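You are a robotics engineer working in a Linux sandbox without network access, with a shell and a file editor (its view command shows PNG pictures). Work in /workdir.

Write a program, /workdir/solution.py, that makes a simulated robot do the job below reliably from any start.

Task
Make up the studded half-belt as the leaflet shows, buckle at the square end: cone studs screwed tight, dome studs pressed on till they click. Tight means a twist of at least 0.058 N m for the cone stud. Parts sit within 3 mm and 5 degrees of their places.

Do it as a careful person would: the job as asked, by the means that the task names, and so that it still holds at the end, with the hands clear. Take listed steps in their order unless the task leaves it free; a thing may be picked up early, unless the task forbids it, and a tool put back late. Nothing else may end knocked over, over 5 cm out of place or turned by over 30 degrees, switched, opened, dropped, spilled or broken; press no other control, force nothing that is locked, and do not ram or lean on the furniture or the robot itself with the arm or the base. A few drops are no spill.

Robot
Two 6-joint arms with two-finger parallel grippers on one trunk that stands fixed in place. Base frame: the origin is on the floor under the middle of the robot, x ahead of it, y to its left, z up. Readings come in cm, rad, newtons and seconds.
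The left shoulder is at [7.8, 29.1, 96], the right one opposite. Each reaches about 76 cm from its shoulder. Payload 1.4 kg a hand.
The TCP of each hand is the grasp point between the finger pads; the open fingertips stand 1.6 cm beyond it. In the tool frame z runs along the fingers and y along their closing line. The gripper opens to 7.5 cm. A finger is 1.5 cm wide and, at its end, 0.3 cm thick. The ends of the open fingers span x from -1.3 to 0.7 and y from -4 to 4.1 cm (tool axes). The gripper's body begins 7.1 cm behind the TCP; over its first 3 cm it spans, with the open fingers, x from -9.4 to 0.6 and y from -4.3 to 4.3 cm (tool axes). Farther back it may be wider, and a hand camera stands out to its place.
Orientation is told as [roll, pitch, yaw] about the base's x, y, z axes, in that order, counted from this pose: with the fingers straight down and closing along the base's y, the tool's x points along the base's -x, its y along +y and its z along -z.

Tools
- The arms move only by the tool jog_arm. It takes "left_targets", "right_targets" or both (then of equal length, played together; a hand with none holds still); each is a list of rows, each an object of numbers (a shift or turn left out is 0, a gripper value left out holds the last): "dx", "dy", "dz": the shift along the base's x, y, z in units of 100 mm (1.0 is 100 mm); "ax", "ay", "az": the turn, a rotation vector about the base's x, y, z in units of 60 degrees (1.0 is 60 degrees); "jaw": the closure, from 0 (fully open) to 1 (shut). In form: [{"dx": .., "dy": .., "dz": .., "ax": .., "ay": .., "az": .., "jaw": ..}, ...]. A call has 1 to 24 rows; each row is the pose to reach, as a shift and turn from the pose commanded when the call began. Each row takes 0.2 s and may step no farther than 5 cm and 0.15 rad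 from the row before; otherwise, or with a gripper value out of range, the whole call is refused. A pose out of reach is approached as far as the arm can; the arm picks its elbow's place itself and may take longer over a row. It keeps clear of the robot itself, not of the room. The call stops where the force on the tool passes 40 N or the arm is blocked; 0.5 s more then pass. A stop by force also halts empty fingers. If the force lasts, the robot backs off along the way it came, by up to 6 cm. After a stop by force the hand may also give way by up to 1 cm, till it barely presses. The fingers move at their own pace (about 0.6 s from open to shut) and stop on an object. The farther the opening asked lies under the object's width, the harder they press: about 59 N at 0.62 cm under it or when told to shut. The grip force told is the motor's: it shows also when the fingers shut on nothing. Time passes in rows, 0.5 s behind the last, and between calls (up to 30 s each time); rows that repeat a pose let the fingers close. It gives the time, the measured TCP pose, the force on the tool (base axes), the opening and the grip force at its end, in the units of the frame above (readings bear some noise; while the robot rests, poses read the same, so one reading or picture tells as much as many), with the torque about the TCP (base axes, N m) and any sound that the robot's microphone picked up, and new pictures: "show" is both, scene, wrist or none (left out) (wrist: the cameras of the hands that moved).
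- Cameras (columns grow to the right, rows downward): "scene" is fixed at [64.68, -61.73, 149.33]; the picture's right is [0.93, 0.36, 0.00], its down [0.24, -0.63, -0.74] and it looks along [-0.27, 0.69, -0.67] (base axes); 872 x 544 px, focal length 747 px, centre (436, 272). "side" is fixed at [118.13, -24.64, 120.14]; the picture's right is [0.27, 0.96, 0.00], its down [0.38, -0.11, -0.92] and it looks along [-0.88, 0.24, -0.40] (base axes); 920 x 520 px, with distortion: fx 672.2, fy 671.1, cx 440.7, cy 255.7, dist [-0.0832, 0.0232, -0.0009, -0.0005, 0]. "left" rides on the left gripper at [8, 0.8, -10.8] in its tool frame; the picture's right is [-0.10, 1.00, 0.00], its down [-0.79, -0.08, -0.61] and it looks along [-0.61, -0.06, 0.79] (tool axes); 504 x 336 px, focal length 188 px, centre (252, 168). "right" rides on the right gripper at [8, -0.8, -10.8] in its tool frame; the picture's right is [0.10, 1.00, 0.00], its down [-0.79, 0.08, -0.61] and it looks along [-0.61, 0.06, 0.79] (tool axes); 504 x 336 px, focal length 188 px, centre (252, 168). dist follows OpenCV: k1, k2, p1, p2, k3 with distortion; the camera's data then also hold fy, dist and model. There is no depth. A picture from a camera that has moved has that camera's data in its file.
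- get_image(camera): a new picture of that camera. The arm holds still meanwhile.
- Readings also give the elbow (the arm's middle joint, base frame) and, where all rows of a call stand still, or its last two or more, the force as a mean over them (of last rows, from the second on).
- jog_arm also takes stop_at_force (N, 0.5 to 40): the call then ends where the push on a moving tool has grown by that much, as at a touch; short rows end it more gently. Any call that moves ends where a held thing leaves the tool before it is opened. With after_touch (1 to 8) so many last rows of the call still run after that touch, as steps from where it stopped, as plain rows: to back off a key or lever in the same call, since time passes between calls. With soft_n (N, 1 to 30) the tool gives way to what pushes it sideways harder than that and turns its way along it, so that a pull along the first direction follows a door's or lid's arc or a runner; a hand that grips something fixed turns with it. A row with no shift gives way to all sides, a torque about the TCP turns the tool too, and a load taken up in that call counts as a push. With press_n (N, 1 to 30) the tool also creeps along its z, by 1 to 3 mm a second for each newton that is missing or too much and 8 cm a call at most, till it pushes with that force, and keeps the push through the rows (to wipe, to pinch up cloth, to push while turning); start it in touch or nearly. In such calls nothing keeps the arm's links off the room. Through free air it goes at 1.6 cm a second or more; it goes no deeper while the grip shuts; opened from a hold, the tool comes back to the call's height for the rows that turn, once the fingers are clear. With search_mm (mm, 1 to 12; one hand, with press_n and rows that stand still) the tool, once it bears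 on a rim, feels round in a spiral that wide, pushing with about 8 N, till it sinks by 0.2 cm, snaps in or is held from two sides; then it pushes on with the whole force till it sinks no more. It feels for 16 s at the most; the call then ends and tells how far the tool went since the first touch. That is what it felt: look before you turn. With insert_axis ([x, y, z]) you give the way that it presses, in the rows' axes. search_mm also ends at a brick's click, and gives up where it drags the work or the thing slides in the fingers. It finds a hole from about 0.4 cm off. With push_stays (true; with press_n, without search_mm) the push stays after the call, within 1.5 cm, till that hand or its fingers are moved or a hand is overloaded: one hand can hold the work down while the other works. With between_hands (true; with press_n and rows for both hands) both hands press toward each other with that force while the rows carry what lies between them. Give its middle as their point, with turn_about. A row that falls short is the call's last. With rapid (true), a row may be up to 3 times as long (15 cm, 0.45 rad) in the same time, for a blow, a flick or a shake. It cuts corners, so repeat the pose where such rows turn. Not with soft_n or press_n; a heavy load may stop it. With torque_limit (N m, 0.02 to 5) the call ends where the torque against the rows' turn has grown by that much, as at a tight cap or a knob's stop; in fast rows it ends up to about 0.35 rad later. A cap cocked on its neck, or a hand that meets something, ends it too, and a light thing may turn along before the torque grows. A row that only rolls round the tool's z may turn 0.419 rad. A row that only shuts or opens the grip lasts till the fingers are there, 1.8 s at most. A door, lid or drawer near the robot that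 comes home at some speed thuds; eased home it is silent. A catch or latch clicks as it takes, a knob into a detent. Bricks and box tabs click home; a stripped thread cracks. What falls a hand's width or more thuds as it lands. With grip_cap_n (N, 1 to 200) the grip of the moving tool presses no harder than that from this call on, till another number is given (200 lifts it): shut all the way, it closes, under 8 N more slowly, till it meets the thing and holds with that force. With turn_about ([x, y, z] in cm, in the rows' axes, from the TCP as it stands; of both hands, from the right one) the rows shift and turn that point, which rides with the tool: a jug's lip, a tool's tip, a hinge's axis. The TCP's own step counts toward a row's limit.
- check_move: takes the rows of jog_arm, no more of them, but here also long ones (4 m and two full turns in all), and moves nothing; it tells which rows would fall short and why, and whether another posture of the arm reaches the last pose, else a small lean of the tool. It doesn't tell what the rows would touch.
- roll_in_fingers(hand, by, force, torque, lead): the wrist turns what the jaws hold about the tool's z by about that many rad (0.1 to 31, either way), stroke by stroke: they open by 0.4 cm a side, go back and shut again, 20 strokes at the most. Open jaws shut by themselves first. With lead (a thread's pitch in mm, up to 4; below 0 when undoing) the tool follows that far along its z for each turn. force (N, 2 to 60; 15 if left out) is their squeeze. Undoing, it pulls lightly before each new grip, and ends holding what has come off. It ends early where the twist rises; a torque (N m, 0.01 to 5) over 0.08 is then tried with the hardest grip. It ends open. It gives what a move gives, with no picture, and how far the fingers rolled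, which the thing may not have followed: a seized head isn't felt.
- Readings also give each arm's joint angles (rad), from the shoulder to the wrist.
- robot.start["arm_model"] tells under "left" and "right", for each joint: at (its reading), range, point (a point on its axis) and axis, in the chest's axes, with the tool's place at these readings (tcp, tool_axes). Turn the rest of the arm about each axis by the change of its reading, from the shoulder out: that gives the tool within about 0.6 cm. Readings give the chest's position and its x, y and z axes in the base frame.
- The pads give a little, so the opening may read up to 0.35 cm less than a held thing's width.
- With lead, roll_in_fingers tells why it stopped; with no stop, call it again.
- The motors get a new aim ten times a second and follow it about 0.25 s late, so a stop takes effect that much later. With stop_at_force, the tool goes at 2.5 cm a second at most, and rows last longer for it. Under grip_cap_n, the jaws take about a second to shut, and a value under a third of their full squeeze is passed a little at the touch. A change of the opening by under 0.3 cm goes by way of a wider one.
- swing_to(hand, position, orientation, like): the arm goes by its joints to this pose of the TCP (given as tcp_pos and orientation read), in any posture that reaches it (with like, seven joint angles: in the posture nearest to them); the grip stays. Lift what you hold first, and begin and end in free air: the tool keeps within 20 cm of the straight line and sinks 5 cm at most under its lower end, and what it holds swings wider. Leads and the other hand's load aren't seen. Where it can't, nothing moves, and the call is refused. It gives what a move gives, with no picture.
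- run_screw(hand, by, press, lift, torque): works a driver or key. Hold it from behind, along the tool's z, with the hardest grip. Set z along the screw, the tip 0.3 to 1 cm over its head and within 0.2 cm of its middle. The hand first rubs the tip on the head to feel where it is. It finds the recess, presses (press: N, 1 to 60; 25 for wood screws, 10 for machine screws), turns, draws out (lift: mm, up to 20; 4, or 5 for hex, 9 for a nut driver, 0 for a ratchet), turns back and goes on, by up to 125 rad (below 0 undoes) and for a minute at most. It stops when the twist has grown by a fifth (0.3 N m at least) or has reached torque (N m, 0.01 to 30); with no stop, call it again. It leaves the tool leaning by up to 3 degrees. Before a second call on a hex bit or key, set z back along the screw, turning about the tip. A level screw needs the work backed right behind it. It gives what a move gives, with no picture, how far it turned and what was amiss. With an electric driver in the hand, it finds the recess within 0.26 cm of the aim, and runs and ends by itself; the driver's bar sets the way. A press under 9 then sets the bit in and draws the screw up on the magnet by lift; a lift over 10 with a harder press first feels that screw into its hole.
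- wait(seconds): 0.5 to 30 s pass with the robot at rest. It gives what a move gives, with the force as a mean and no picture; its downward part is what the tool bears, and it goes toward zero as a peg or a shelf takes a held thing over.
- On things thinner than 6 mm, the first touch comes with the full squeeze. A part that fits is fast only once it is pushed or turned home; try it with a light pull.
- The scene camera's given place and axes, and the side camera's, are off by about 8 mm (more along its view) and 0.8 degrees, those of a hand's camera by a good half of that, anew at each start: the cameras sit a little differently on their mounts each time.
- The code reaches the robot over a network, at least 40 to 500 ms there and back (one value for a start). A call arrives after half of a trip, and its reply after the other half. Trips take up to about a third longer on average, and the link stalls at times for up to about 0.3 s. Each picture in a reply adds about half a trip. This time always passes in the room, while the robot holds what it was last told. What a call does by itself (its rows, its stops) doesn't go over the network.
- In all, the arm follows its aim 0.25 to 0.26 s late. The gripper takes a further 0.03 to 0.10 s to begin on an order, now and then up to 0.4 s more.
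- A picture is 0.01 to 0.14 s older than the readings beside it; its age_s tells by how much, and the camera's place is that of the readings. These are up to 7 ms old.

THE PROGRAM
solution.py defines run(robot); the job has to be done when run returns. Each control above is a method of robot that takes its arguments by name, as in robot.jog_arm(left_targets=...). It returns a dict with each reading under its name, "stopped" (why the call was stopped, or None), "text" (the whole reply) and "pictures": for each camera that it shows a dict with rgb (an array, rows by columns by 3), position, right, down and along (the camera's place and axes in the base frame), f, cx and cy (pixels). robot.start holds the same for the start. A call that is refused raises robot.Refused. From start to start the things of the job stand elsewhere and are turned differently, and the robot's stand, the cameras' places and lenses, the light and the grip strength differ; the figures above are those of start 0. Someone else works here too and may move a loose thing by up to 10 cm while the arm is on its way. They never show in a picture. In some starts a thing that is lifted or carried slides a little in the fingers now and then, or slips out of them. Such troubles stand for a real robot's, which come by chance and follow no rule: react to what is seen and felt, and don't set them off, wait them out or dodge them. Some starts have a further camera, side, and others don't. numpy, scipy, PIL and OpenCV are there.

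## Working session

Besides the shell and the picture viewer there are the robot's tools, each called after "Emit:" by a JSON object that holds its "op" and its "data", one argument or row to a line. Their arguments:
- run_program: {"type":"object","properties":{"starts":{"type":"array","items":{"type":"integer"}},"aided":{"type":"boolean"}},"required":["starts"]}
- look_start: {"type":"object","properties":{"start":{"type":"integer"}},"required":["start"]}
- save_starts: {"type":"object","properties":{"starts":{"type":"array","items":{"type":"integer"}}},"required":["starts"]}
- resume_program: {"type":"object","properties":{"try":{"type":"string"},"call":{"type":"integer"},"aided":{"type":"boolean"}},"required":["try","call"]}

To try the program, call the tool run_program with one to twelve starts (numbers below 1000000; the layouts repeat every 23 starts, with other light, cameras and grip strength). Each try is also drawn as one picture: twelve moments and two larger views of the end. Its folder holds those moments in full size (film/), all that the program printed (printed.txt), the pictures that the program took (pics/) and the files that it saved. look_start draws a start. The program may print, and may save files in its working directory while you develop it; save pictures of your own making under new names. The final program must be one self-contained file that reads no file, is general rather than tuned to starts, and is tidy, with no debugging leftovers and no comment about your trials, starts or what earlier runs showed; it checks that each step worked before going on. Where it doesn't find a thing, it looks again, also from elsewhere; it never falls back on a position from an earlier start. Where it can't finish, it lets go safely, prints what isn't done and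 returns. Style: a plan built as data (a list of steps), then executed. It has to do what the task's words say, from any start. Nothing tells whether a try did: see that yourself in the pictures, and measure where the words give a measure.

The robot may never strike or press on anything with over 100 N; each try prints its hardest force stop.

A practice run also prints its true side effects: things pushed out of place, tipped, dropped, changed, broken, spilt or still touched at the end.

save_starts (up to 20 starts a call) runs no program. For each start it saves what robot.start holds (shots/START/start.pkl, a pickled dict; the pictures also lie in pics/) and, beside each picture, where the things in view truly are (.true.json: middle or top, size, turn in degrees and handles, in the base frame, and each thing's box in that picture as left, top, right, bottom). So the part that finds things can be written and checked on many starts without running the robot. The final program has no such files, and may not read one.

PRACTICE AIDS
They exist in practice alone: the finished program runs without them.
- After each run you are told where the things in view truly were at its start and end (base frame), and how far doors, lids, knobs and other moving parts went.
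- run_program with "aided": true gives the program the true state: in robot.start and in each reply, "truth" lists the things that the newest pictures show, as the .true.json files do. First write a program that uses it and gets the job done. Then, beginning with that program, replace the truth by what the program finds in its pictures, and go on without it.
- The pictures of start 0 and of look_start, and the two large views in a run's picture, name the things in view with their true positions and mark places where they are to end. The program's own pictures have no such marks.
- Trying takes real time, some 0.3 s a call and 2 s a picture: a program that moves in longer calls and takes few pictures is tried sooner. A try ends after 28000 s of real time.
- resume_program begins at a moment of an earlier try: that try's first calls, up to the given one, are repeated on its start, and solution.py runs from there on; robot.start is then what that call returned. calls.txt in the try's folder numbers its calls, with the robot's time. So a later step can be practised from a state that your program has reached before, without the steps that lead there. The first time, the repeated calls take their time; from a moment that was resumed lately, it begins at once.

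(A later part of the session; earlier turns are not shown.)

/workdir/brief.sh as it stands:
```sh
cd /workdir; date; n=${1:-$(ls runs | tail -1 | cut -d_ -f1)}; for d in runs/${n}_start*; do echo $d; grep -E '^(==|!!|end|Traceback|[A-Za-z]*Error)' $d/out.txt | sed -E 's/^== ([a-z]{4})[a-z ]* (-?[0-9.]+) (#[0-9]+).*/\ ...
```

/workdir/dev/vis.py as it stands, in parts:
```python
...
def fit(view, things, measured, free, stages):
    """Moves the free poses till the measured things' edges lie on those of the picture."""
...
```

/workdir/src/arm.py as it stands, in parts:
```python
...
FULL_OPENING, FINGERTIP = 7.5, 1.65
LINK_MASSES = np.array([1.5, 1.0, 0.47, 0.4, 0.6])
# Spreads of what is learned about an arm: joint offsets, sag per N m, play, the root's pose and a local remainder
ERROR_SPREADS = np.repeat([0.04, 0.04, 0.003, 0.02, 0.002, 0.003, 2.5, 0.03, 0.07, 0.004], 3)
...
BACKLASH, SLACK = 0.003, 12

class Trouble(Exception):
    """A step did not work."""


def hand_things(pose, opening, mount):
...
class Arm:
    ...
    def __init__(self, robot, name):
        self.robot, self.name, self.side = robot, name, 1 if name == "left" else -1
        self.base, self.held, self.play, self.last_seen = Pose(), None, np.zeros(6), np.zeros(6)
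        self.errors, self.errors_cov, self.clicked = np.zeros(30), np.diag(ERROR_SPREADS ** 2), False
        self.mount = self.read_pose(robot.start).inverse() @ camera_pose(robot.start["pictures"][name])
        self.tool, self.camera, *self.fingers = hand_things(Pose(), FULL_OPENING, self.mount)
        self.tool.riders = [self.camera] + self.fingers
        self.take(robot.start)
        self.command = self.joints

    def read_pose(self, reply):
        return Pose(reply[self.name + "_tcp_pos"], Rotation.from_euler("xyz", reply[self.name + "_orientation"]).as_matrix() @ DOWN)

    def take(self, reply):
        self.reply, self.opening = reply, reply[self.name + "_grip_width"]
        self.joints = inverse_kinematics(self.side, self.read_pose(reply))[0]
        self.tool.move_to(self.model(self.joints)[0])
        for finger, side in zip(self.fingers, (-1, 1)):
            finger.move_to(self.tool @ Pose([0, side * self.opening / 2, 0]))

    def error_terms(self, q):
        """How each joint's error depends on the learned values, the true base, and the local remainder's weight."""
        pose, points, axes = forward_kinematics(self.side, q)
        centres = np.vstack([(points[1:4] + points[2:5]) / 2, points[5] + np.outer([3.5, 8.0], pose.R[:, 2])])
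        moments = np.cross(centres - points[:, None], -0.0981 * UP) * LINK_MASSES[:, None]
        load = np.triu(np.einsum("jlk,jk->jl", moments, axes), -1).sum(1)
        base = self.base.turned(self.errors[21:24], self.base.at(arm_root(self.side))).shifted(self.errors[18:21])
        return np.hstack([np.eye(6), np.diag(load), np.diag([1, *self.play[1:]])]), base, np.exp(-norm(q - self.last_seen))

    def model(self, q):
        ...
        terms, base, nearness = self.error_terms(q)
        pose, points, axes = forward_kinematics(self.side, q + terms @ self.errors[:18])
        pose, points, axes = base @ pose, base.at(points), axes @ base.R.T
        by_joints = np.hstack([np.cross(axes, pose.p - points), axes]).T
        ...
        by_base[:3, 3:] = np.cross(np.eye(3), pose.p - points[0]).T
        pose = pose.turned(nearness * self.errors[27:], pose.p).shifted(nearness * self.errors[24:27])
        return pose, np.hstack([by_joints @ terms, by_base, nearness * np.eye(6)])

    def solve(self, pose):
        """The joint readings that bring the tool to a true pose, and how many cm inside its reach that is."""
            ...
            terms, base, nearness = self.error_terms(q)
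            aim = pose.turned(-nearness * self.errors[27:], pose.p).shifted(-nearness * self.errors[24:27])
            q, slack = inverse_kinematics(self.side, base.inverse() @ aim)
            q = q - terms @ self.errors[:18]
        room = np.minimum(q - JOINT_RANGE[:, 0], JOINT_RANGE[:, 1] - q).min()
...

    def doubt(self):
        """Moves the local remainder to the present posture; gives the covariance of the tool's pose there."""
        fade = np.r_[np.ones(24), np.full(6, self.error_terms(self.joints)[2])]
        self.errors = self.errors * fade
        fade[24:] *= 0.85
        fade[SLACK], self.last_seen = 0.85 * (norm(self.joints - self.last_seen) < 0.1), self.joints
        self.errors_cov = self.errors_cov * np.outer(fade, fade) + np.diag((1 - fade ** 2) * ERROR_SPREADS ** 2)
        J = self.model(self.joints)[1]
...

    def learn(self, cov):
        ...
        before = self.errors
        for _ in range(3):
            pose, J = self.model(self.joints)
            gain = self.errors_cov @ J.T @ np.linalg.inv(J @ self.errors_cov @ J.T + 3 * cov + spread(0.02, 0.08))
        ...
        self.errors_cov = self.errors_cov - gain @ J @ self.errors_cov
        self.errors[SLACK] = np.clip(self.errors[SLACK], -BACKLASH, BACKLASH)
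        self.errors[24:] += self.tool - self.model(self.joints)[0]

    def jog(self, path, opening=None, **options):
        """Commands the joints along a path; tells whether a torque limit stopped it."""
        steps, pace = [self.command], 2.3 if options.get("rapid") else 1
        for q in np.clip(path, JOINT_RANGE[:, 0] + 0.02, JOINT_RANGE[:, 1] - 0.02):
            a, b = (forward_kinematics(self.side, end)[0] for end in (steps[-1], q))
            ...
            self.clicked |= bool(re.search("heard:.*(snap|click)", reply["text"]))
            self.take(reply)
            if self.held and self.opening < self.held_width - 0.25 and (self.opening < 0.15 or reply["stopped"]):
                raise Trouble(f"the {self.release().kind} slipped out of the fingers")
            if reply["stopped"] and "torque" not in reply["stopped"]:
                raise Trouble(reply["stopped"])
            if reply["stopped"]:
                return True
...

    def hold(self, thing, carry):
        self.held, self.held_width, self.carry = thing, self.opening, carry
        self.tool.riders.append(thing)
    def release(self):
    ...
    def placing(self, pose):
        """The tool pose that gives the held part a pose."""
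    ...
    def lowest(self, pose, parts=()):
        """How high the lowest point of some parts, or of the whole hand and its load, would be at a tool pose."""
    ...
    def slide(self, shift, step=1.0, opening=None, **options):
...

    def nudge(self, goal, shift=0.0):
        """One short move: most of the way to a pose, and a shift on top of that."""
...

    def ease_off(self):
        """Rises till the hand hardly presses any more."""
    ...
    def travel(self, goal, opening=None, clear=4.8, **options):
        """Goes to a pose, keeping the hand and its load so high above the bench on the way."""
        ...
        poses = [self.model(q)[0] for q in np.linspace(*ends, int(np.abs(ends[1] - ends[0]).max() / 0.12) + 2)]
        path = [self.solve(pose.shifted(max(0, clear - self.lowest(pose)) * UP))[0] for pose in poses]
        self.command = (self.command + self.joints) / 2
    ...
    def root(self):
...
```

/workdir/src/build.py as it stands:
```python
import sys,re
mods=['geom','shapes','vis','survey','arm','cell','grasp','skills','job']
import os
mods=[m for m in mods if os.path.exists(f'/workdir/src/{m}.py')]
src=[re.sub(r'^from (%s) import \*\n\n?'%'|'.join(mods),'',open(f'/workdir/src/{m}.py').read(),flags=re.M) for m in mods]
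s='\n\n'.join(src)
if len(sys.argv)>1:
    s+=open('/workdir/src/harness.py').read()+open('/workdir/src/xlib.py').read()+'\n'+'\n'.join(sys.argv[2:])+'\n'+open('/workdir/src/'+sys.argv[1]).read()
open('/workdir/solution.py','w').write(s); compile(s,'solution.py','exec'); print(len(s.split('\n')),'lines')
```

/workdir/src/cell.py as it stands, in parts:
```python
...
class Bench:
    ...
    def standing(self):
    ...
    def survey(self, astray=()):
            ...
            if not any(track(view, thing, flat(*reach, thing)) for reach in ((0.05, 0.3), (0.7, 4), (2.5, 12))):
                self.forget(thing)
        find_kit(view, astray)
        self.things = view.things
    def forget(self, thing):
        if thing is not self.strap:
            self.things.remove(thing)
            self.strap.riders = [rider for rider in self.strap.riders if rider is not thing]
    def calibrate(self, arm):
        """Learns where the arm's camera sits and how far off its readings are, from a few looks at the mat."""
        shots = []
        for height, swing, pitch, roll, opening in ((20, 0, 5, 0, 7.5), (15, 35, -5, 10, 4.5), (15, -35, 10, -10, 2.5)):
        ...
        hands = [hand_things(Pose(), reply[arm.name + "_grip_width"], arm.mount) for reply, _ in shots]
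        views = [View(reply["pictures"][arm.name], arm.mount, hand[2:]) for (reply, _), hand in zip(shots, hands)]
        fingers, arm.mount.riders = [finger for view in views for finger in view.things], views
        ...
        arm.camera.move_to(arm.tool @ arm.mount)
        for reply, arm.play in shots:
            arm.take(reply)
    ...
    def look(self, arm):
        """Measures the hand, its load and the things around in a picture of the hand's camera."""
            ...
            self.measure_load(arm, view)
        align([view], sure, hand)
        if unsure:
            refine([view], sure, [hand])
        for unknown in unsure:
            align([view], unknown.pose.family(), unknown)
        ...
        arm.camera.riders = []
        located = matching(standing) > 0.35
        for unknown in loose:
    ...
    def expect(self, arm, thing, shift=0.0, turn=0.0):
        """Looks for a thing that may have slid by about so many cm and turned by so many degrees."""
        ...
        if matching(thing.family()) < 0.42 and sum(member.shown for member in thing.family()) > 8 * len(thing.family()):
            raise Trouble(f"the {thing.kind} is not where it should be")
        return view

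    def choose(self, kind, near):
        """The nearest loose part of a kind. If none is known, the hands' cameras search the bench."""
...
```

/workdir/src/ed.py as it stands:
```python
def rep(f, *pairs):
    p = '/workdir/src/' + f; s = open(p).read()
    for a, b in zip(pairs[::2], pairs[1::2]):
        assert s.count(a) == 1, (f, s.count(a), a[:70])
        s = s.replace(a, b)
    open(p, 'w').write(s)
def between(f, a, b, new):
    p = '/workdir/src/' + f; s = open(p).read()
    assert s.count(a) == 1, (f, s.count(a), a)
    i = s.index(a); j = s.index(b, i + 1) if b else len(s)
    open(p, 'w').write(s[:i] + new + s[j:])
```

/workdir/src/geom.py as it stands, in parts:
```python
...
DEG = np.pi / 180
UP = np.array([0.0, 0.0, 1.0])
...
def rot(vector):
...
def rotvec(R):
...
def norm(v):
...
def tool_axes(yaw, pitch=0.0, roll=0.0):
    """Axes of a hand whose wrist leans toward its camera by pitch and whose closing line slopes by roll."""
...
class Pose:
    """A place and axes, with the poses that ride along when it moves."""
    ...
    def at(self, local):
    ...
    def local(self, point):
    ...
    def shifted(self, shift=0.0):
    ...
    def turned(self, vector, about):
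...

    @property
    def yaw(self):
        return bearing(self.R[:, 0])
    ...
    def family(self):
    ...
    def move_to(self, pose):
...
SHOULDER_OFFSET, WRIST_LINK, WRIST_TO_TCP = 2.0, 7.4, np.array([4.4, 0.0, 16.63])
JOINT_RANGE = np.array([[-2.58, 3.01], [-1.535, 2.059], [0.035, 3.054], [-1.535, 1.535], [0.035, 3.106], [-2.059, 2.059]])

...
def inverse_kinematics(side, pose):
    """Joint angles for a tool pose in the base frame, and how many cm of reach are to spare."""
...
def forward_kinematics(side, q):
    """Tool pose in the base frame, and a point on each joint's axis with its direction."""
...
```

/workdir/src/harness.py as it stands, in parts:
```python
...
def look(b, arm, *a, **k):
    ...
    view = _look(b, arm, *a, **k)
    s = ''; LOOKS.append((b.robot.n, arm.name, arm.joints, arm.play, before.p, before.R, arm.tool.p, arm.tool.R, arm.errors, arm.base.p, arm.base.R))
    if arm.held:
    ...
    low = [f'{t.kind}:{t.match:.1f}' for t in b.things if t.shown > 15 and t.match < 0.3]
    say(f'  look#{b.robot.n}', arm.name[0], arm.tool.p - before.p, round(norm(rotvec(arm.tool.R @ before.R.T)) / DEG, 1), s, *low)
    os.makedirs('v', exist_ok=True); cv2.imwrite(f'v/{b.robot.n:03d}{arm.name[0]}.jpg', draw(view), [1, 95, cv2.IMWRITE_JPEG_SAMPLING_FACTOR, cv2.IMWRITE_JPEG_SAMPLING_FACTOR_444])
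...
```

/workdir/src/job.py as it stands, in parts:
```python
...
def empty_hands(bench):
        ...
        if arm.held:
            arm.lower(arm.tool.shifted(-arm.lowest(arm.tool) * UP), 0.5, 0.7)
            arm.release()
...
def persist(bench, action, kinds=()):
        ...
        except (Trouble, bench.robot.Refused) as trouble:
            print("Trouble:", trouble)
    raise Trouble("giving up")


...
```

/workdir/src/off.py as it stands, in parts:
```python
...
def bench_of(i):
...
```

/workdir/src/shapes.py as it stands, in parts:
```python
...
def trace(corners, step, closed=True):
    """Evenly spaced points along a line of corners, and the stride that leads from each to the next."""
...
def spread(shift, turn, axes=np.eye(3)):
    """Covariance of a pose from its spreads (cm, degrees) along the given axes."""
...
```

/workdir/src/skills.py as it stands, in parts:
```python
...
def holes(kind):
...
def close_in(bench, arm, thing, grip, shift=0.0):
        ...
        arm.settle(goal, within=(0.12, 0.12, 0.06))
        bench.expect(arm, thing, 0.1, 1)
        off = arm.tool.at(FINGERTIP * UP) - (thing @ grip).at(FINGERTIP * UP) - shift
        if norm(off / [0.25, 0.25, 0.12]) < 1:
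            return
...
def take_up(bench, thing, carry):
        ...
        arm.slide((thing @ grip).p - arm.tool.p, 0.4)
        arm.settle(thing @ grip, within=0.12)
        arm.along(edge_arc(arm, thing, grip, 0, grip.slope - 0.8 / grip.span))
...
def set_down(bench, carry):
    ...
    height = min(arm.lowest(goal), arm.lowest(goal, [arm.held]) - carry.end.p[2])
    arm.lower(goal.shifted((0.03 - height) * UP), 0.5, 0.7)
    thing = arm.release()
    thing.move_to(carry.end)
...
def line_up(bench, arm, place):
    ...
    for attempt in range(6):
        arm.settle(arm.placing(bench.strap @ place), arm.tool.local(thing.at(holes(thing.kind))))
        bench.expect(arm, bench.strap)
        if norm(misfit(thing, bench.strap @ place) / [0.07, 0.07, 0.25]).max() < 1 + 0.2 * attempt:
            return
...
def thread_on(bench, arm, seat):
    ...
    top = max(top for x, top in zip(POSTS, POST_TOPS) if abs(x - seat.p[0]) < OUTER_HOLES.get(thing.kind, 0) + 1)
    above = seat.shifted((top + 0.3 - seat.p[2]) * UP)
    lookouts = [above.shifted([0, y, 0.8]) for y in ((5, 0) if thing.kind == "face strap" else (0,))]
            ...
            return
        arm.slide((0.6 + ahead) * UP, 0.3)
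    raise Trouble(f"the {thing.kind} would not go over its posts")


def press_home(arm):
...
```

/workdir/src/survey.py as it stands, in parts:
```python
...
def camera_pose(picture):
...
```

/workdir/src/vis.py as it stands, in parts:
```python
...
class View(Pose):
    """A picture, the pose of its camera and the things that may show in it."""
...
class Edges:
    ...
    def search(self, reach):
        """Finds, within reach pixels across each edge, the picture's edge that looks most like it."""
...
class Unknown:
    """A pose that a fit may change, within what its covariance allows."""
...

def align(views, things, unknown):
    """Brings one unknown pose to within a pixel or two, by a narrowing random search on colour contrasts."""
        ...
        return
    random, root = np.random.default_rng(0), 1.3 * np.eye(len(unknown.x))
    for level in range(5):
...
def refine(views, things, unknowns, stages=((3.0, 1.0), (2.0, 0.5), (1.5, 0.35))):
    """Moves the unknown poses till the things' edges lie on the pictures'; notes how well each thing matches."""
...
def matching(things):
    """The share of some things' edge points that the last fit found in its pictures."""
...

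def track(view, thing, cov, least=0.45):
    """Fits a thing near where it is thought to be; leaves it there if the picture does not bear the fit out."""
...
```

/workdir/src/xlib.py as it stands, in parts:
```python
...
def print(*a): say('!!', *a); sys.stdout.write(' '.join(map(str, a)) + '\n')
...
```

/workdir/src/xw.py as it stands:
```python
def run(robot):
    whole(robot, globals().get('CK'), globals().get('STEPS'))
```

```bash
cd /workdir/src; python - <<'E'
from ed import *
between('arm.py','# Spreads of what is learned','\n\nclass Trouble','''# Spreads of what is learned about an arm: joint offsets, sag per N m, the root's pose and a local remainder
ERROR_SPREADS = np.repeat([0.04, 0.04, 0.003, 0.02, 2.5, 0.03, 0.12, 0.005], 3)
''')
rep('arm.py',
'''        self.base, self.held, self.play, self.last_seen = Pose(), None, np.zeros(6), np.zeros(6)
        self.errors, self.errors_cov, self.clicked = np.zeros(30), np.diag(ERROR_SPREADS ** 2), False
''','''        self.base, self.held, self.lead, self.last_seen = Pose(), None, np.zeros(6), np.zeros(6)
        self.errors, self.errors_cov, self.clicked = np.zeros(24), np.diag(ERROR_SPREADS ** 2), False
''',
'''        self.command = self.joints

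''','''        self.command = self.joints
        for swing in (0.45, 1.0, 1.55):
            self.home = np.array([-swing, 0, 1.8, 1.35, np.pi / 2, 0])
            seen = camera_pose(robot.start["pictures"]["scene"]).local(forward_kinematics(self.side, self.home)[1][2:])
            if seen[:, 2].min() > 75 or (norm(seen[:, :2]) > 0.3 * seen[:, 2] + 10).all():
                break

''',
'self.errors[21:24]','self.errors[15:18]','self.errors[18:21]','self.errors[12:15]',
', np.diag([1, *self.play[1:]])]',']',
'q + terms @ self.errors[:18]','q + terms @ self.errors[:12]',
'pose.turned(nearness * self.errors[27:], pose.p).shifted(nearness * self.errors[24:27])','pose.turned(nearness * self.errors[21:], pose.p).shifted(nearness * self.errors[18:21])',
'pose.turned(-nearness * self.errors[27:], pose.p).shifted(-nearness * self.errors[24:27])','pose.turned(-nearness * self.errors[21:], pose.p).shifted(-nearness * self.errors[18:21])',
'q - terms @ self.errors[:18]','q - terms @ self.errors[:12]',
'''        fade = np.r_[np.ones(24), np.full(6, self.error_terms(self.joints)[2])]
        self.errors = self.errors * fade
        fade[24:] *= 0.85
        fade[SLACK], self.last_seen = 0.85 * (norm(self.joints - self.last_seen) < 0.1), self.joints
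''','''        fade = np.r_[np.ones(18), np.full(6, self.error_terms(self.joints)[2])]
        self.errors, self.last_seen = self.errors * fade, self.joints
        fade[18:] *= 0.9
''',
'''        self.errors[SLACK] = np.clip(self.errors[SLACK], -BACKLASH, BACKLASH)
        self.errors[24:] +=''','''        self.errors[18:] +=''')
between('arm.py','''            joints = inverse_kinematics(self.side, self.read_pose(reply))[0]
            way''','            if reply["stopped"] and "torque"','''            self.take(reply)
            self.command = self.joints if reply["stopped"] else part[-1]
            self.clicked |= bool(re.search("heard:.*(snap|click)", reply["text"]))
            if self.held and (self.opening < 0.15 or "left the tool" in reply["text"]):
                raise Trouble(f"the {self.held.kind} slipped out of the fingers", self.release())
''')
rep('arm.py','''    """A step did not work."""
''','''    """A step did not work, and maybe track of a thing was lost."""

    def __init__(self, what, lost=None):
        super().__init__(what)
        self.lost = lost
''','self.held, self.held_width, self.carry = thing, self.opening, carry','self.held, self.carry = thing, carry')
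between('arm.py','    def nudge','    def ease_off','''    def approach(self, goal, before=(), opening=None, **options):
        """Comes down to a pose slowly and always in the same way, so that friction and backlash repeat themselves."""
        path = [self.solve(goal.shifted(height * UP))[0] + self.lead - [aside, 0, 0, 0, 0, 0]
                for height, aside in zip(np.linspace(1, 0, 6), (0.009, 0.005, 0.002, 0, 0, 0))]
        self.jog([*before, *path], opening, **options)
        change = self.command - self.joints - self.lead
        self.lead = self.lead + change * (0.6 if norm(self.tool.p - goal.p) < 0.15 else 1)

    def settle(self, goal, within):
        """Repeats the approach till the readings have the fingertips at a pose."""
        for attempt in range(4):
            self.approach(goal)
            if norm((goal.at(FINGERTIP * UP) - self.tool.at(FINGERTIP * UP)) / within) < 1 + 0.2 * attempt:
                break

    def lower(self, goal, step=0.3, press=0.55):
        """Goes on down to a pose in short steps; gives up where the command is press cm ahead of the tool."""
        aim = height = self.tool.p[2] - goal.p[2]
        while height > 0.08 and height - aim < press:
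            aims = aim - np.clip(height, 0.15, step) * np.array([0.5, 1])
            self.jog([self.solve(goal.shifted(a * UP))[0] + self.lead for a in aims])
            aim, height = aims[-1], self.tool.p[2] - goal.p[2]
        return height - aim

''')
between('arm.py','        path = [self.solve(pose.shifted(max(0, clear','    @property\n    def root','''        lifts = [max(0, clear - self.lowest(pose)) for pose in poses]
        lifts[-1] = max(lifts[-1], 1.5)
        path = [self.solve(pose.shifted(lift * UP))[0] + self.lead for pose, lift in zip(poses, lifts)]
        self.approach(goal, path[:1] + path, opening, **options)

    def park(self):
        """Draws the arm back to its own side, out of the other's way and the scene camera's."""
        start, home = (forward_kinematics(self.side, q)[0] for q in (self.command, self.home))
        if norm(start.p - home.p) > 3:
            lifted = start.shifted(np.clip(home.p[2] - 12 - start.p[2], 0, 6) * UP)
            self.jog([inverse_kinematics(self.side, lifted)[0], self.home])

''')
rep('arm.py','np.clip(path, JOINT_RANGE[:, 0] + 0.02, JOINT_RANGE[:, 1] - 0.02)','np.clip(path, *JOINT_RANGE.T)')
rep('geom.py','''JOINT_RANGE = np.array([[-2.58, 3.01], [-1.535, 2.059], [0.035, 3.054], [-1.535, 1.535], [0.035, 3.106], [-2.059, 2.059]])''',
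'''JOINT_RANGE = np.array([[-2.56, 2.99], [-1.51, 2.03], [0.42, 3.03], [-1.51, 1.51], [0.06, 3.08], [-2.03, 2.03]])''')
rep('vis.py','def align(views, things, unknown):','def align(views, things, unknown, seed=0):','default_rng(0)','default_rng(seed)')
between('vis.py','def track(',None,'''def locate(view, things, unknown, tries):
    """Fits an unknown pose, anew if the things match poorly; keeps the best fit and gives how well it matches."""
    start, fits = unknown.pose.shifted(), []
    for seed in range(tries):
        unknown.pose.move_to(start)
        unknown.x = np.zeros_like(unknown.x)
        align([view], things, unknown, seed)
        refine([view], things, [unknown])
        fits.append((matching(things), unknown.pose.shifted(), unknown.x))
        if fits[-1][0] > 0.65:
            break
    match, pose, unknown.x = max(fits, key=lambda fit: fit[0])
    unknown.pose.move_to(pose)
    return match


def track(view, thing, cov, least=0.45):
    """Fits a thing near where it is thought to be; leaves it there if the picture does not bear the fit out."""
    before = thing.shifted()
    if not (found := locate(view, thing.family(), Unknown(thing, cov), 2) >= least):
        thing.move_to(before)
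    return found
''')
between('cell.py','        shots = []','        views = [View(reply','''        shots, heading, distance = [], arm.heading(self.mat.p), norm(arm.root[:2])
        short = max(10, distance - 39)
        for height, swing, pitch, roll, opening in ((19, 0, -5, 0, 7.5), (15, 35, -12, 10, 4.5), (15, -35, 0, -10, 2.5)):
            axes = tool_axes(heading + swing * DEG, (pitch + 1.2 * short) * DEG, roll * DEG)
            arm.travel(Pose(rot(heading * UP) @ [-short, 0, height], axes), opening, 13, show="wrist")
            shots.append(arm.reply)
        hands = [hand_things(Pose(), reply[arm.name + "_grip_width"], arm.mount) for reply in shots]
''')
rep('cell.py','for (reply, _), hand in','for reply, hand in','for reply, arm.play in shots','for reply in shots',
'''        align([view], sure, hand)
        if unsure:
            refine([view], sure, [hand])
''','''        locate(view, sure, hand, 10 if np.trace(hand.cov) > 1 else 3)
''','matching(standing) > 0.35','matching(standing) > 0.45',
'''is not where it should be")''','''is not where it should be", thing)''',
'''        if thing is not self.strap:
            self.things.remove''','''        if thing in self.things[2:]:
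            self.things.remove''',
'''            self.forget(thing)
            raise Trouble(f"the {thing.kind} does not sit in its place")''','''            raise Trouble(f"the {thing.kind} does not sit in its place", thing)''',
'''    def choose(''','''    def hooked(self, arm, seat):
        """Whether the backing strap has come up with the held part."""
        lying, cov = self.strap.shifted(), self.strap.cov
        self.strap.cov = spread((0.2, 0.2, 0.3), (3, 2, 1))
        try:
            self.look(arm)
            return self.strap.at(seat.p)[2] > seat.p[2] + 0.2
        finally:
            self.strap.move_to(lying)
            self.strap.cov = cov

    def choose(''')
between('skills.py','''    for _ in range(3):
        goal = (thing @ grip)''','        bench.expect(arm, thing, 0.1, 1)','''    for attempt in range(3):
        arm.settle((thing @ grip).shifted(shift), (0.2, 0.2, 0.1))
''')
rep('skills.py','norm(off / [0.25, 0.25, 0.12]) < 1:','norm(off / [0.25, 0.25, 0.13]) < 1 + 0.2 * attempt:',
'arm.settle(thing @ grip, within=0.12)','arm.slide(0.7 * ((thing @ grip).p - arm.tool.p))',
'''        arm.settle(arm.placing(bench.strap @ place), arm.tool.local(thing.at(holes(thing.kind))))''','''        arm.settle(arm.placing(bench.strap @ place), (0.08, 0.08, 0.3))''',
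'[0.07, 0.07, 0.25]).max() < 1 + 0.2 * attempt','[0.08, 0.08, 0.35]).max() < 1 + 0.15 * attempt',
'above = seat.shifted((top + 0.3 -','above = seat.shifted((top + 0.35 -',
'''        arm.slide((0.6 + ahead) * UP, 0.3)
''','''        arm.slide((0.6 + ahead) * UP, 0.3)
        if thing.kind == "cone stud" and bench.hooked(arm, seat):
            return arm.lower(goal)
''',
'''    arm.lower(goal.shifted((0.03 - height) * UP), 0.5, 0.7)
''','''    arm.approach(goal.shifted((0.7 - height) * UP))
    arm.lower(goal.shifted((0.03 - height) * UP))
''')
rep('job.py','''            print("Trouble:", trouble)
''','''            print("Trouble:", trouble)
            bench.forget(getattr(trouble, "lost", None))
''','arm.lowest(arm.tool) * UP), 0.5, 0.7)','arm.lowest(arm.tool) * UP), 0.5)')
rep('harness.py','arm.joints, arm.play,','arm.joints, None,',"round(norm(rotvec(arm.tool.R @ before.R.T)) / DEG, 1), s,","round(norm(rotvec(arm.tool.R @ before.R.T)) / DEG, 1), f'M{matching(b.standing()):.2f}', s,")
rep('build.py',"if len(sys.argv)>1:","if len(sys.argv)==1: s=re.sub(r'^ *say\\(.*\\n','',s,flags=re.M)\nelse:")
E
cat > ../tmp/c.py <<'E'
import sys; sys.path.insert(0,'/workdir/src')
from off import *
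print([tuple(float(a.home[0]) for a in bench_of(i).arms) for i in range(23)])
for i in (0,1,18,22,8):
  for arm in bench_of(i).arms:
    heading,distance=arm.heading(np.zeros(3)),norm(arm.root[:2]); short=max(10,distance-39); o=[]
    for height, swing, pitch, roll, opening in ((19, 0, -5, 0, 7.5), (15, 35, -12, 10, 4.5), (15, -35, 0, -10, 2.5)):
        axes = tool_axes(heading + swing * DEG, (pitch + 1.2 * short) * DEG, roll * DEG); o.append(arm.solve(Pose(rot(heading * UP) @ [-short, 0, height+1.5], axes))[0][2:4])
    print(i,np.round(o,2).ravel())
E
python ../tmp/c.py; python build.py xw.py
```

```text
[(-0.45, -0.45), (-0.45, -0.45), (-0.45, -0.45), (-0.45, -1.55), (-0.45, -0.45), (-0.45, -1.0), (-0.45, -0.45), (-0.45, -0.45), (-0.45, -1.0), (-0.45, -0.45), (-0.45, -1.0), (-0.45, -0.45), (-0.45, -0.45), (-0.45, -0.45), (-0.45, -1.0), (-0.45, -0.45), (-0.45, -1.55), (-0.45, -0.45), (-0.45, -1.0), (-0.45, -1.0), (-0.45, -1.0), (-0.45, -0.45), (-0.45, -0.45)]
0 [1.34 1.19 1.19 1.35 1.45 1.11]
0 [1.58 0.92 1.38 1.14 1.62 0.89]
1 [1.66 0.83 1.46 1.06 1.69 0.81]
1 [1.52 0.98 1.33 1.19 1.57 0.94]
18 [1.66 0.83 1.46 1.06 1.69 0.81]
18 [1.52 0.98 1.33 1.19 1.58 0.94]
22 [1.32 1.18 1.15 1.35 1.42 1.1 ]
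22 [1.72 0.77 1.51 1.01 1.74 0.76]
8 [1.42 1.17 1.29 1.31 1.52 1.08]
8 [1.43 1.07 1.25 1.26 1.51 1.01]
1639 lines
```

```bash
cd /workdir/src; python - <<'E'
from ed import *
rep('arm.py','''        path = [self.solve(pose.shifted(lift * UP))[0] + self.lead for pose, lift in zip(poses, lifts)]
''','''        path = [self.solve(pose.shifted(lift * UP))[0] for pose, lift in zip(poses, lifts)]
        self.command, self.lead = self.command - self.lead, np.zeros(6)
''')
E
python build.py xw.py
```

```text
1640 lines
```

Emit:
{"op": "run_program", "data": {
  "starts": [0,18,3,6],
  "aided": true
}}

```text
start 0: the program ran to its end; ended at 419 s after 226 calls; force stops 0; side effects: none; picture: runs/024_start0/film.png
truly, at the start (base frame, cm): buckle tab middle [27.2, 14.7, 75.5], turned -55.0 degrees; ring tab middle [54.1, -11.8, 75.5], turned 133.0 degrees; filler strip middle [65.1, 10.1, 75.5], turned -54.0 degrees; face strap middle [48.0, 25.5, 75.4], turned -46.0 degrees; rosette washer middle [41.2, 5.9, 75.3], turned -41.0 degrees; rosette washer middle [45.5, 2.2, 75.3], turned -41.0 degrees; cone stud middle [34.4, 2.9, 75.0], turned 23.0 degrees; cone stud middle [30.2, 2.1, 75.0], turned -144.0 degrees; cone stud middle [47.4, -5.5, 75.0], turned -79.0 degrees; cone stud middle [39.3, -6.1, 75.0], turned 105.0 degrees; dome stud middle [34.6, 8.2, 74.6], turned 74.0 degrees; dome stud middle [36.3, -2.3, 74.6], turned 8.0 degrees; dome stud middle [40.7, -1.0, 74.6], turned -172.0 degrees; strap rest middle [27.3, 14.5, 74.6], turned -55.0 degrees; washer rest middle [43.3, 4.1, 74.6], turned -41.0 degrees; backing strap middle [49.1, 9.6, 75.6], turned -45.0 degrees
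truly, at the end (base frame, cm): buckle tab middle [41.7, 16.7, 75.1], turned -46.0 degrees; ring tab middle [56.8, 1.3, 75.1], turned 135.0 degrees; filler strip middle [49.4, 8.9, 75.1], turned -45.0 degrees; face strap middle [49.5, 8.7, 75.6], turned -45.0 degrees; rosette washer middle [41.6, 16.8, 75.9], turned -11.0 degrees; rosette washer middle [57.3, 0.8, 75.9], turned -26.0 degrees; cone stud middle [34.4, 2.9, 75.0], turned 23.0 degrees; cone stud middle [30.2, 2.1, 75.0], turned -144.0 degrees; cone stud middle [57.3, 0.8, 77.5], turned -98.0 degrees; cone stud middle [39.3, -6.1, 75.0], turned 105.0 degrees; dome stud middle [34.6, 8.2, 74.6], turned 74.0 degrees; dome stud middle [36.3, -2.3, 74.6], turned 8.0 degrees; dome stud middle [40.7, -1.0, 74.6], turned -172.0 degrees; brown box lid flap middle [18.2, 37.6, 74.1], turned to 0.0 degrees (shut 90.0, open 0.0); brown box left lid wing middle [19.8, 50.6, 74.1], turned to 0.0 degrees (shut 90.0, open 0.0); brown box lid middle [12.3, 43.5, 74.1], turned to 0.0 degrees (shut 90.0, open 0.0)
truly, parts that move: brown box lid flap turns from 90 (shut) to 0 (open) degrees: 0 at the start, 0 to 0 on the way, 0 at the end; brown box left lid wing turns from 90 (shut) to 0 (open) degrees: 0 at the start, 0 to 0 on the way, 0 at the end; brown box lid turns from 90 (shut) to 0 (open) degrees: 0 at the start, 0 to 0 on the way, 0 at the end
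Trouble: the cone stud is not where it should be
Trouble: the backing strap is not where it should be
Trouble: the backing strap is not where it should be
Trouble: the backing strap is not where it should be
Trouble: the backing strap is not where it should be
Not done: cone stud, cone stud, cone stud, cone stud, dome stud, dome stud, dome stud

start 18: the program ran to its end; ended at 151 s after 63 calls; force stops 0; side effects: none; picture: runs/024_start18/film.png
truly, at the start (base frame, cm): buckle tab middle [35.4, -0.2, 75.5], turned -71.0 degrees; ring tab middle [60.6, -24.1, 75.5], turned 135.0 degrees; filler strip middle [76.0, -6.9, 75.5], turned -48.0 degrees; face strap middle [57.6, 9.8, 75.4], turned -50.0 degrees; rosette washer middle [48.8, -9.3, 75.3], turned -40.0 degrees; rosette washer middle [53.1, -12.9, 75.3], turned -40.0 degrees; cone stud middle [37.9, -10.9, 75.0], turned -75.0 degrees; cone stud middle [41.1, -15.4, 75.0], turned -105.0 degrees; cone stud middle [44.6, -19.7, 75.0], turned 95.0 degrees; cone stud middle [55.0, -32.0, 75.0], turned -131.0 degrees; dome stud middle [42.2, -9.8, 74.6], turned -85.0 degrees; dome stud middle [46.2, -16.3, 74.6], turned -54.0 degrees; dome stud middle [50.4, -18.0, 74.6], turned -15.0 degrees; strap rest middle [35.4, -0.4, 74.6], turned -71.0 degrees; brown box lid flap middle [25.3, 23.5, 74.1], turned to 0.0 degrees (shut 90.0, open 0.0); brown box right lid wing middle [12.3, 21.9, 74.1], turned to 0.0 degrees (shut 90.0, open 0.0)
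truly, at the end (base frame, cm): buckle tab middle [48.8, 2.8, 75.1], turned -45.0 degrees; ring tab middle [60.6, -24.1, 75.5], turned 135.0 degrees; filler strip middle [43.0, 19.0, 74.3], turned 0.0 degrees; face strap middle [57.6, 9.8, 75.4], turned -50.0 degrees; rosette washer middle [48.8, -9.3, 75.3], turned -40.0 degrees; rosette washer middle [53.1, -12.9, 75.3], turned -40.0 degrees; cone stud middle [37.9, -10.9, 75.0], turned -75.0 degrees; cone stud middle [41.1, -15.4, 75.0], turned -105.0 degrees; cone stud middle [44.6, -19.7, 75.0], turned 95.0 degrees; cone stud middle [55.0, -32.0, 75.0], turned -131.0 degrees; dome stud middle [42.2, -9.8, 74.6], turned -85.0 degrees; dome stud middle [46.2, -16.3, 74.6], turned -54.0 degrees; dome stud middle [50.4, -18.0, 74.6], turned -15.0 degrees; strap rest middle [57.6, 9.8, 74.6], turned -50.0 degrees; strap rest middle [35.4, -0.4, 74.6], turned -71.0 degrees; brown box lid flap middle [25.3, 23.5, 74.1], turned to 0.0 degrees (shut 90.0, open 0.0)
truly, parts that move: brown box lid flap turns from 90 (shut) to 0 (open) degrees: 0 at the start, 0 to 0 on the way, 0 at the end; brown box right lid wing turns from 90 (shut) to 0 (open) degrees: 0 at the start, 0 to 0 on the way, 0 at the end; brown box left lid wing turns from 90 (shut) to 0 (open) degrees: 0 at the start, 0 to 0 on the way, 0 at the end; brown box left back ear turns from 90 (shut) to 0 (open) degrees: 0 at the start, 0 to 0 on the way, 0 at the end; brown box lid turns from 90 (shut) to 0 (open) degrees: 0 at the start, 0 to 0 on the way, 0 at the end
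Trouble: row 3 steps farther than a row can; nothing moved
Trouble: row 2 steps farther than a row can; nothing moved
Trouble: row 2 steps farther than a row can; nothing moved
Trouble: row 2 steps farther than a row can; nothing moved
Trouble: row 2 steps farther than a row can; nothing moved

start 3: the program ran to its end; ended at 31 s after 13 calls; force stops 0; side effects: none; picture: runs/024_start3/film.png
truly, at the start (base frame, cm): buckle tab middle [36.9, 17.9, 75.5], turned -91.0 degrees; ring tab middle [41.2, -22.5, 75.5], turned 90.0 degrees; filler strip middle [64.5, -15.9, 75.5], turned -87.0 degrees; face strap middle [62.9, 10.6, 75.4], turned -93.0 degrees; rosette washer middle [43.5, -2.9, 75.3], turned -97.0 degrees; rosette washer middle [42.9, -8.5, 75.3], turned -97.0 degrees; cone stud middle [37.6, 4.1, 75.0], turned -137.0 degrees; cone stud middle [33.9, -12.2, 75.0], turned 58.0 degrees; cone stud middle [35.5, -15.6, 75.0], turned -58.0 degrees; cone stud middle [34.1, 1.6, 75.0], turned 23.0 degrees; dome stud middle [41.7, 6.3, 74.6], turned 159.0 degrees; dome stud middle [38.6, -6.2, 74.6], turned -92.0 degrees; dome stud middle [42.3, -14.3, 74.6], turned -112.0 degrees; strap rest middle [41.2, -22.4, 74.6], turned -90.0 degrees; washer rest middle [43.2, -5.7, 74.6], turned -97.0 degrees; strap rest middle [36.9, 17.8, 74.6], turned -91.0 degrees
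truly, at the end (base frame, cm): buckle tab middle [36.9, 17.9, 75.5], turned -91.0 degrees; ring tab middle [41.2, -22.5, 75.5], turned 90.0 degrees; filler strip middle [64.5, -15.9, 75.5], turned -87.0 degrees; face strap middle [62.9, 10.6, 75.4], turned -93.0 degrees; rosette washer middle [43.5, -2.9, 75.3], turned -97.0 degrees; rosette washer middle [42.9, -8.5, 75.3], turned -97.0 degrees; cone stud middle [37.6, 4.1, 75.0], turned -137.0 degrees; cone stud middle [33.9, -12.2, 75.0], turned 58.0 degrees; cone stud middle [35.5, -15.6, 75.0], turned -58.0 degrees; cone stud middle [34.1, 1.6, 75.0], turned 23.0 degrees; dome stud middle [41.7, 6.3, 74.6], turned 159.0 degrees; dome stud middle [38.6, -6.2, 74.6], turned -92.0 degrees; dome stud middle [42.3, -14.3, 74.6], turned -112.0 degrees; washer rest middle [43.2, -5.7, 74.6], turned -97.0 degrees; strap rest middle [41.2, -22.4, 74.6], turned -90.0 degrees; backing strap middle [51.5, -3.0, 75.6], turned -90.0 degrees
truly, parts that move: brown box right lid wing turns from 90 (shut) to 0 (open) degrees: 0 at the start, 0 to 0 on the way, 0 at the end; brown box right back ear turns from 90 (shut) to 0 (open) degrees: 0 at the start, 0 to 0 on the way, 0 at the end; brown box lid flap turns from 90 (shut) to 0 (open) degrees: 0 at the start, 0 to 0 on the way, 0 at the end
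Trouble: row 2 steps farther than a row can; nothing moved
Trouble: row 2 steps farther than a row can; nothing moved
Trouble: row 2 steps farther than a row can; nothing moved
Trouble: row 2 steps farther than a row can; nothing moved
Trouble: row 2 steps farther than a row can; nothing moved

start 6: the program ran to its end; ended at 820 s after 334 calls; force stops 1, the hardest at 45 N; side effects: none; picture: runs/024_start6/film.png
truly, at the start (base frame, cm): buckle tab middle [28.5, 9.5, 75.5], turned -25.0 degrees; ring tab middle [56.5, -16.8, 75.5], turned 140.0 degrees; filler strip middle [72.7, 0.8, 75.5], turned -57.0 degrees; face strap middle [52.7, 20.7, 75.4], turned -45.0 degrees; rosette washer middle [48.1, -0.9, 75.3], turned -47.0 degrees; rosette washer middle [52.0, -5.0, 75.3], turned -47.0 degrees; cone stud middle [36.1, 3.5, 75.0], turned -51.0 degrees; cone stud middle [41.5, 2.0, 75.0], turned -37.0 degrees; cone stud middle [38.3, -4.7, 75.0], turned 61.0 degrees; cone stud middle [46.2, -12.5, 75.0], turned 15.0 degrees; dome stud middle [44.8, 3.3, 74.6], turned 152.0 degrees; dome stud middle [43.9, -4.1, 74.6], turned -51.0 degrees; dome stud middle [41.6, -8.3, 74.6], turned -50.0 degrees; strap rest middle [28.6, 9.4, 74.6], turned -25.0 degrees; brown box lid flap middle [21.8, 34.1, 74.1], turned to 0.0 degrees (shut 90.0, open 0.0); backing strap middle [52.7, 6.0, 75.6], turned -45.0 degrees
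truly, at the end (base frame, cm): buckle tab middle [54.8, 19.7, 75.1], turned -129.0 degrees; ring tab middle [41.4, 3.1, 75.1], turned 51.0 degrees; filler strip middle [47.9, 11.3, 75.1], turned -129.0 degrees; face strap middle [48.0, 11.2, 75.6], turned -129.0 degrees; rosette washer middle [54.9, 19.9, 75.9], turned -99.0 degrees; rosette washer middle [40.9, 2.4, 75.9], turned -153.0 degrees; cone stud middle [36.1, 3.5, 75.0], turned -51.0 degrees; cone stud middle [41.2, 2.7, 78.7], turned -24.0 degrees; cone stud middle [37.2, -6.2, 75.0], turned 89.0 degrees; cone stud middle [40.9, 2.5, 77.1], turned -118.0 degrees; dome stud middle [39.8, 5.6, 74.6], turned 87.0 degrees; dome stud middle [39.1, -7.0, 74.6], turned -10.0 degrees; dome stud middle [41.6, -8.3, 74.6], turned -50.0 degrees; brown box lid flap middle [21.8, 34.1, 74.1], turned to 0.0 degrees (shut 90.0, open 0.0); brown box left lid wing middle [23.4, 47.1, 74.1], turned to 0.0 degrees (shut 90.0, open 0.0); brown box lid middle [15.9, 40.0, 74.1], turned to 0.0 degrees (shut 90.0, open 0.0)
truly, parts that move: brown box lid flap turns from 90 (shut) to 0 (open) degrees: 0 at the start, 0 to 0 on the way, 0 at the end; brown box left lid wing turns from 90 (shut) to 0 (open) degrees: 0 at the start, 0 to 0 on the way, 0 at the end; brown box lid turns from 90 (shut) to 0 (open) degrees: 0 at the start, 0 to 0 on the way, 0 at the end
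Trouble: the hand's camera does not show what it should
Trouble: the cone stud is not where it should be
Trouble: the backing strap is not where it should be
Trouble: the hand's camera does not show what it should
Trouble: stopped in row 2 (right hand): the force on the tool passed its limit at 45 N (the readings are from after the stop); the commanded pose is now the measured one
Not done: cone stud, cone stud, cone stud, cone stud, dome stud, dome stud, dome stud
```

```bash
cd /workdir; sh brief.sh
```

```text
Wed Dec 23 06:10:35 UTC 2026
runs/024_start0
buck#11 fill#32 ring#49 face#72 rose#91 rose#109 cone#125 !! Trouble: the cone stud is not where it should be cone#163 !! Trouble: the backing strap is not where it should be cone#179 !! Trouble: the backing strap is not where it should be cone#196 !! Trouble: the backing strap is not where it should be cone#211 !! Trouble: the backing strap is not where it should be !! Not done: cone stud, cone stud, cone stud, cone stud, dome stud, dome stud, dome stud end real=545 
runs/024_start18
buck#12 fill#33 !! Trouble: row 3 steps farther than a row can; nothing moved !! Trouble: row 2 steps farther than a row can; nothing moved !! Trouble: row 2 steps farther than a row can; nothing moved !! Trouble: row 2 steps farther than a row can; nothing moved !! Trouble: row 2 steps farther than a row can; nothing moved Traceback (most recent call last): end real=132 
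runs/024_start3
!! Trouble: row 2 steps farther than a row can; nothing moved !! Trouble: row 2 steps farther than a row can; nothing moved !! Trouble: row 2 steps farther than a row can; nothing moved !! Trouble: row 2 steps farther than a row can; nothing moved !! Trouble: row 2 steps farther than a row can; nothing moved Traceback (most recent call last): end real=24 
runs/024_start6
buck#11 fill#29 ring#71 face#90 rose#107 rose#124 cone#144 !! Trouble: the hand's camera does not show what it should cone#254 !! Trouble: the cone stud is not where it should be cone#258 !! Trouble: the backing strap is not where it should be cone#293 !! Trouble: the hand's camera does not show what it should !! Trouble: stopped in row 2 (right hand): the force on the tool passed its limit at 45 N (the readi !! Not done: cone stud, cone stud, cone stud, cone stud, dome stud, dome stud, dome stud end real=1294 
```

```bash
cd /workdir; ls; wc -l src/*.py; cat lg.sh brief.sh; cat src/build.py
```

```text
brief.sh
dev
last.sh
lg.sh
pics
runs
shots
solution.py
src
start0
tmp
  221 src/arm.py
   10 src/build.py
  175 src/cell.py
   26 src/dbg.py
   11 src/ed.py
   16 src/fr.py
  123 src/geom.py
  147 src/grasp.py
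   75 src/harness.py
   73 src/job.py
   11 src/ld.py
   20 src/mont.py
   12 src/off.py
  179 src/shapes.py
  200 src/skills.py
  147 src/survey.py
   18 src/t1.py
   24 src/t2.py
   14 src/t3.py
   15 src/t4.py
   11 src/t5.py
   12 src/t6.py
  261 src/vis.py
    8 src/x1.py
   18 src/x2.py
   21 src/x3.py
   15 src/x4.py
   34 src/xlib.py
    2 src/xw.py
 1899 total
# lg.sh run from to [width]
cd /workdir; python3 - "$@" <<'P'
import sys,re
a,b=int(sys.argv[2]),int(sys.argv[3]); w=int(sys.argv[4]) if len(sys.argv)>4 else 140; n=0
for l in open(f'runs/{sys.argv[1]}/out.txt'):
    m=re.search(r'#(\d+)',l)
    if m: n=int(m[1])
    if a<=n<=b:
        l=re.sub(r' T\[[^]]*\]','',l); l=re.sub(r'(held \[[^]]*\]) \[[^]]*\]',r'\1',l); l=re.sub(r'\[ +','[',l); l=re.sub(r' +\]',']',l); l=re.sub(r' +',' ',l); l=re.sub(r'(?<![\d])0\.(?=\d)','.',l); l=re.sub(r'-?0\.(?=[ \]])','0',l); l=l.replace('true-est ','').replace('look#','#')
        print(l.strip()[:w])
P
cd /workdir; date; n=${1:-$(ls runs | tail -1 | cut -d_ -f1)}; for d in runs/${n}_start*; do echo $d; grep -E '^(==|!!|end|Traceback|[A-Za-z]*Error)' $d/out.txt | sed -E 's/^== ([a-z]{4})[a-z ]* (-?[0-9.]+) (#[0-9]+).*/\1\3/' | cut -c1-100 | tr '\n' ' '; echo; done
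import sys,re
mods=['geom','shapes','vis','survey','arm','cell','grasp','skills','job']
import os
mods=[m for m in mods if os.path.exists(f'/workdir/src/{m}.py')]
src=[re.sub(r'^from (%s) import \*\n\n?'%'|'.join(mods),'',open(f'/workdir/src/{m}.py').read(),flags=re.M) for m in mods]
s='\n\n'.join(src)
if len(sys.argv)==1: s=re.sub(r'^ *say\(.*\n','',s,flags=re.M)
else:
    s+=open('/workdir/src/harness.py').read()+open('/workdir/src/xlib.py').read()+'\n'+'\n'.join(sys.argv[2:])+'\n'+open('/workdir/src/'+sys.argv[1]).read()
open('/workdir/solution.py','w').write(s); compile(s,'solution.py','exec'); print(len(s.split('\n')),'lines')
```

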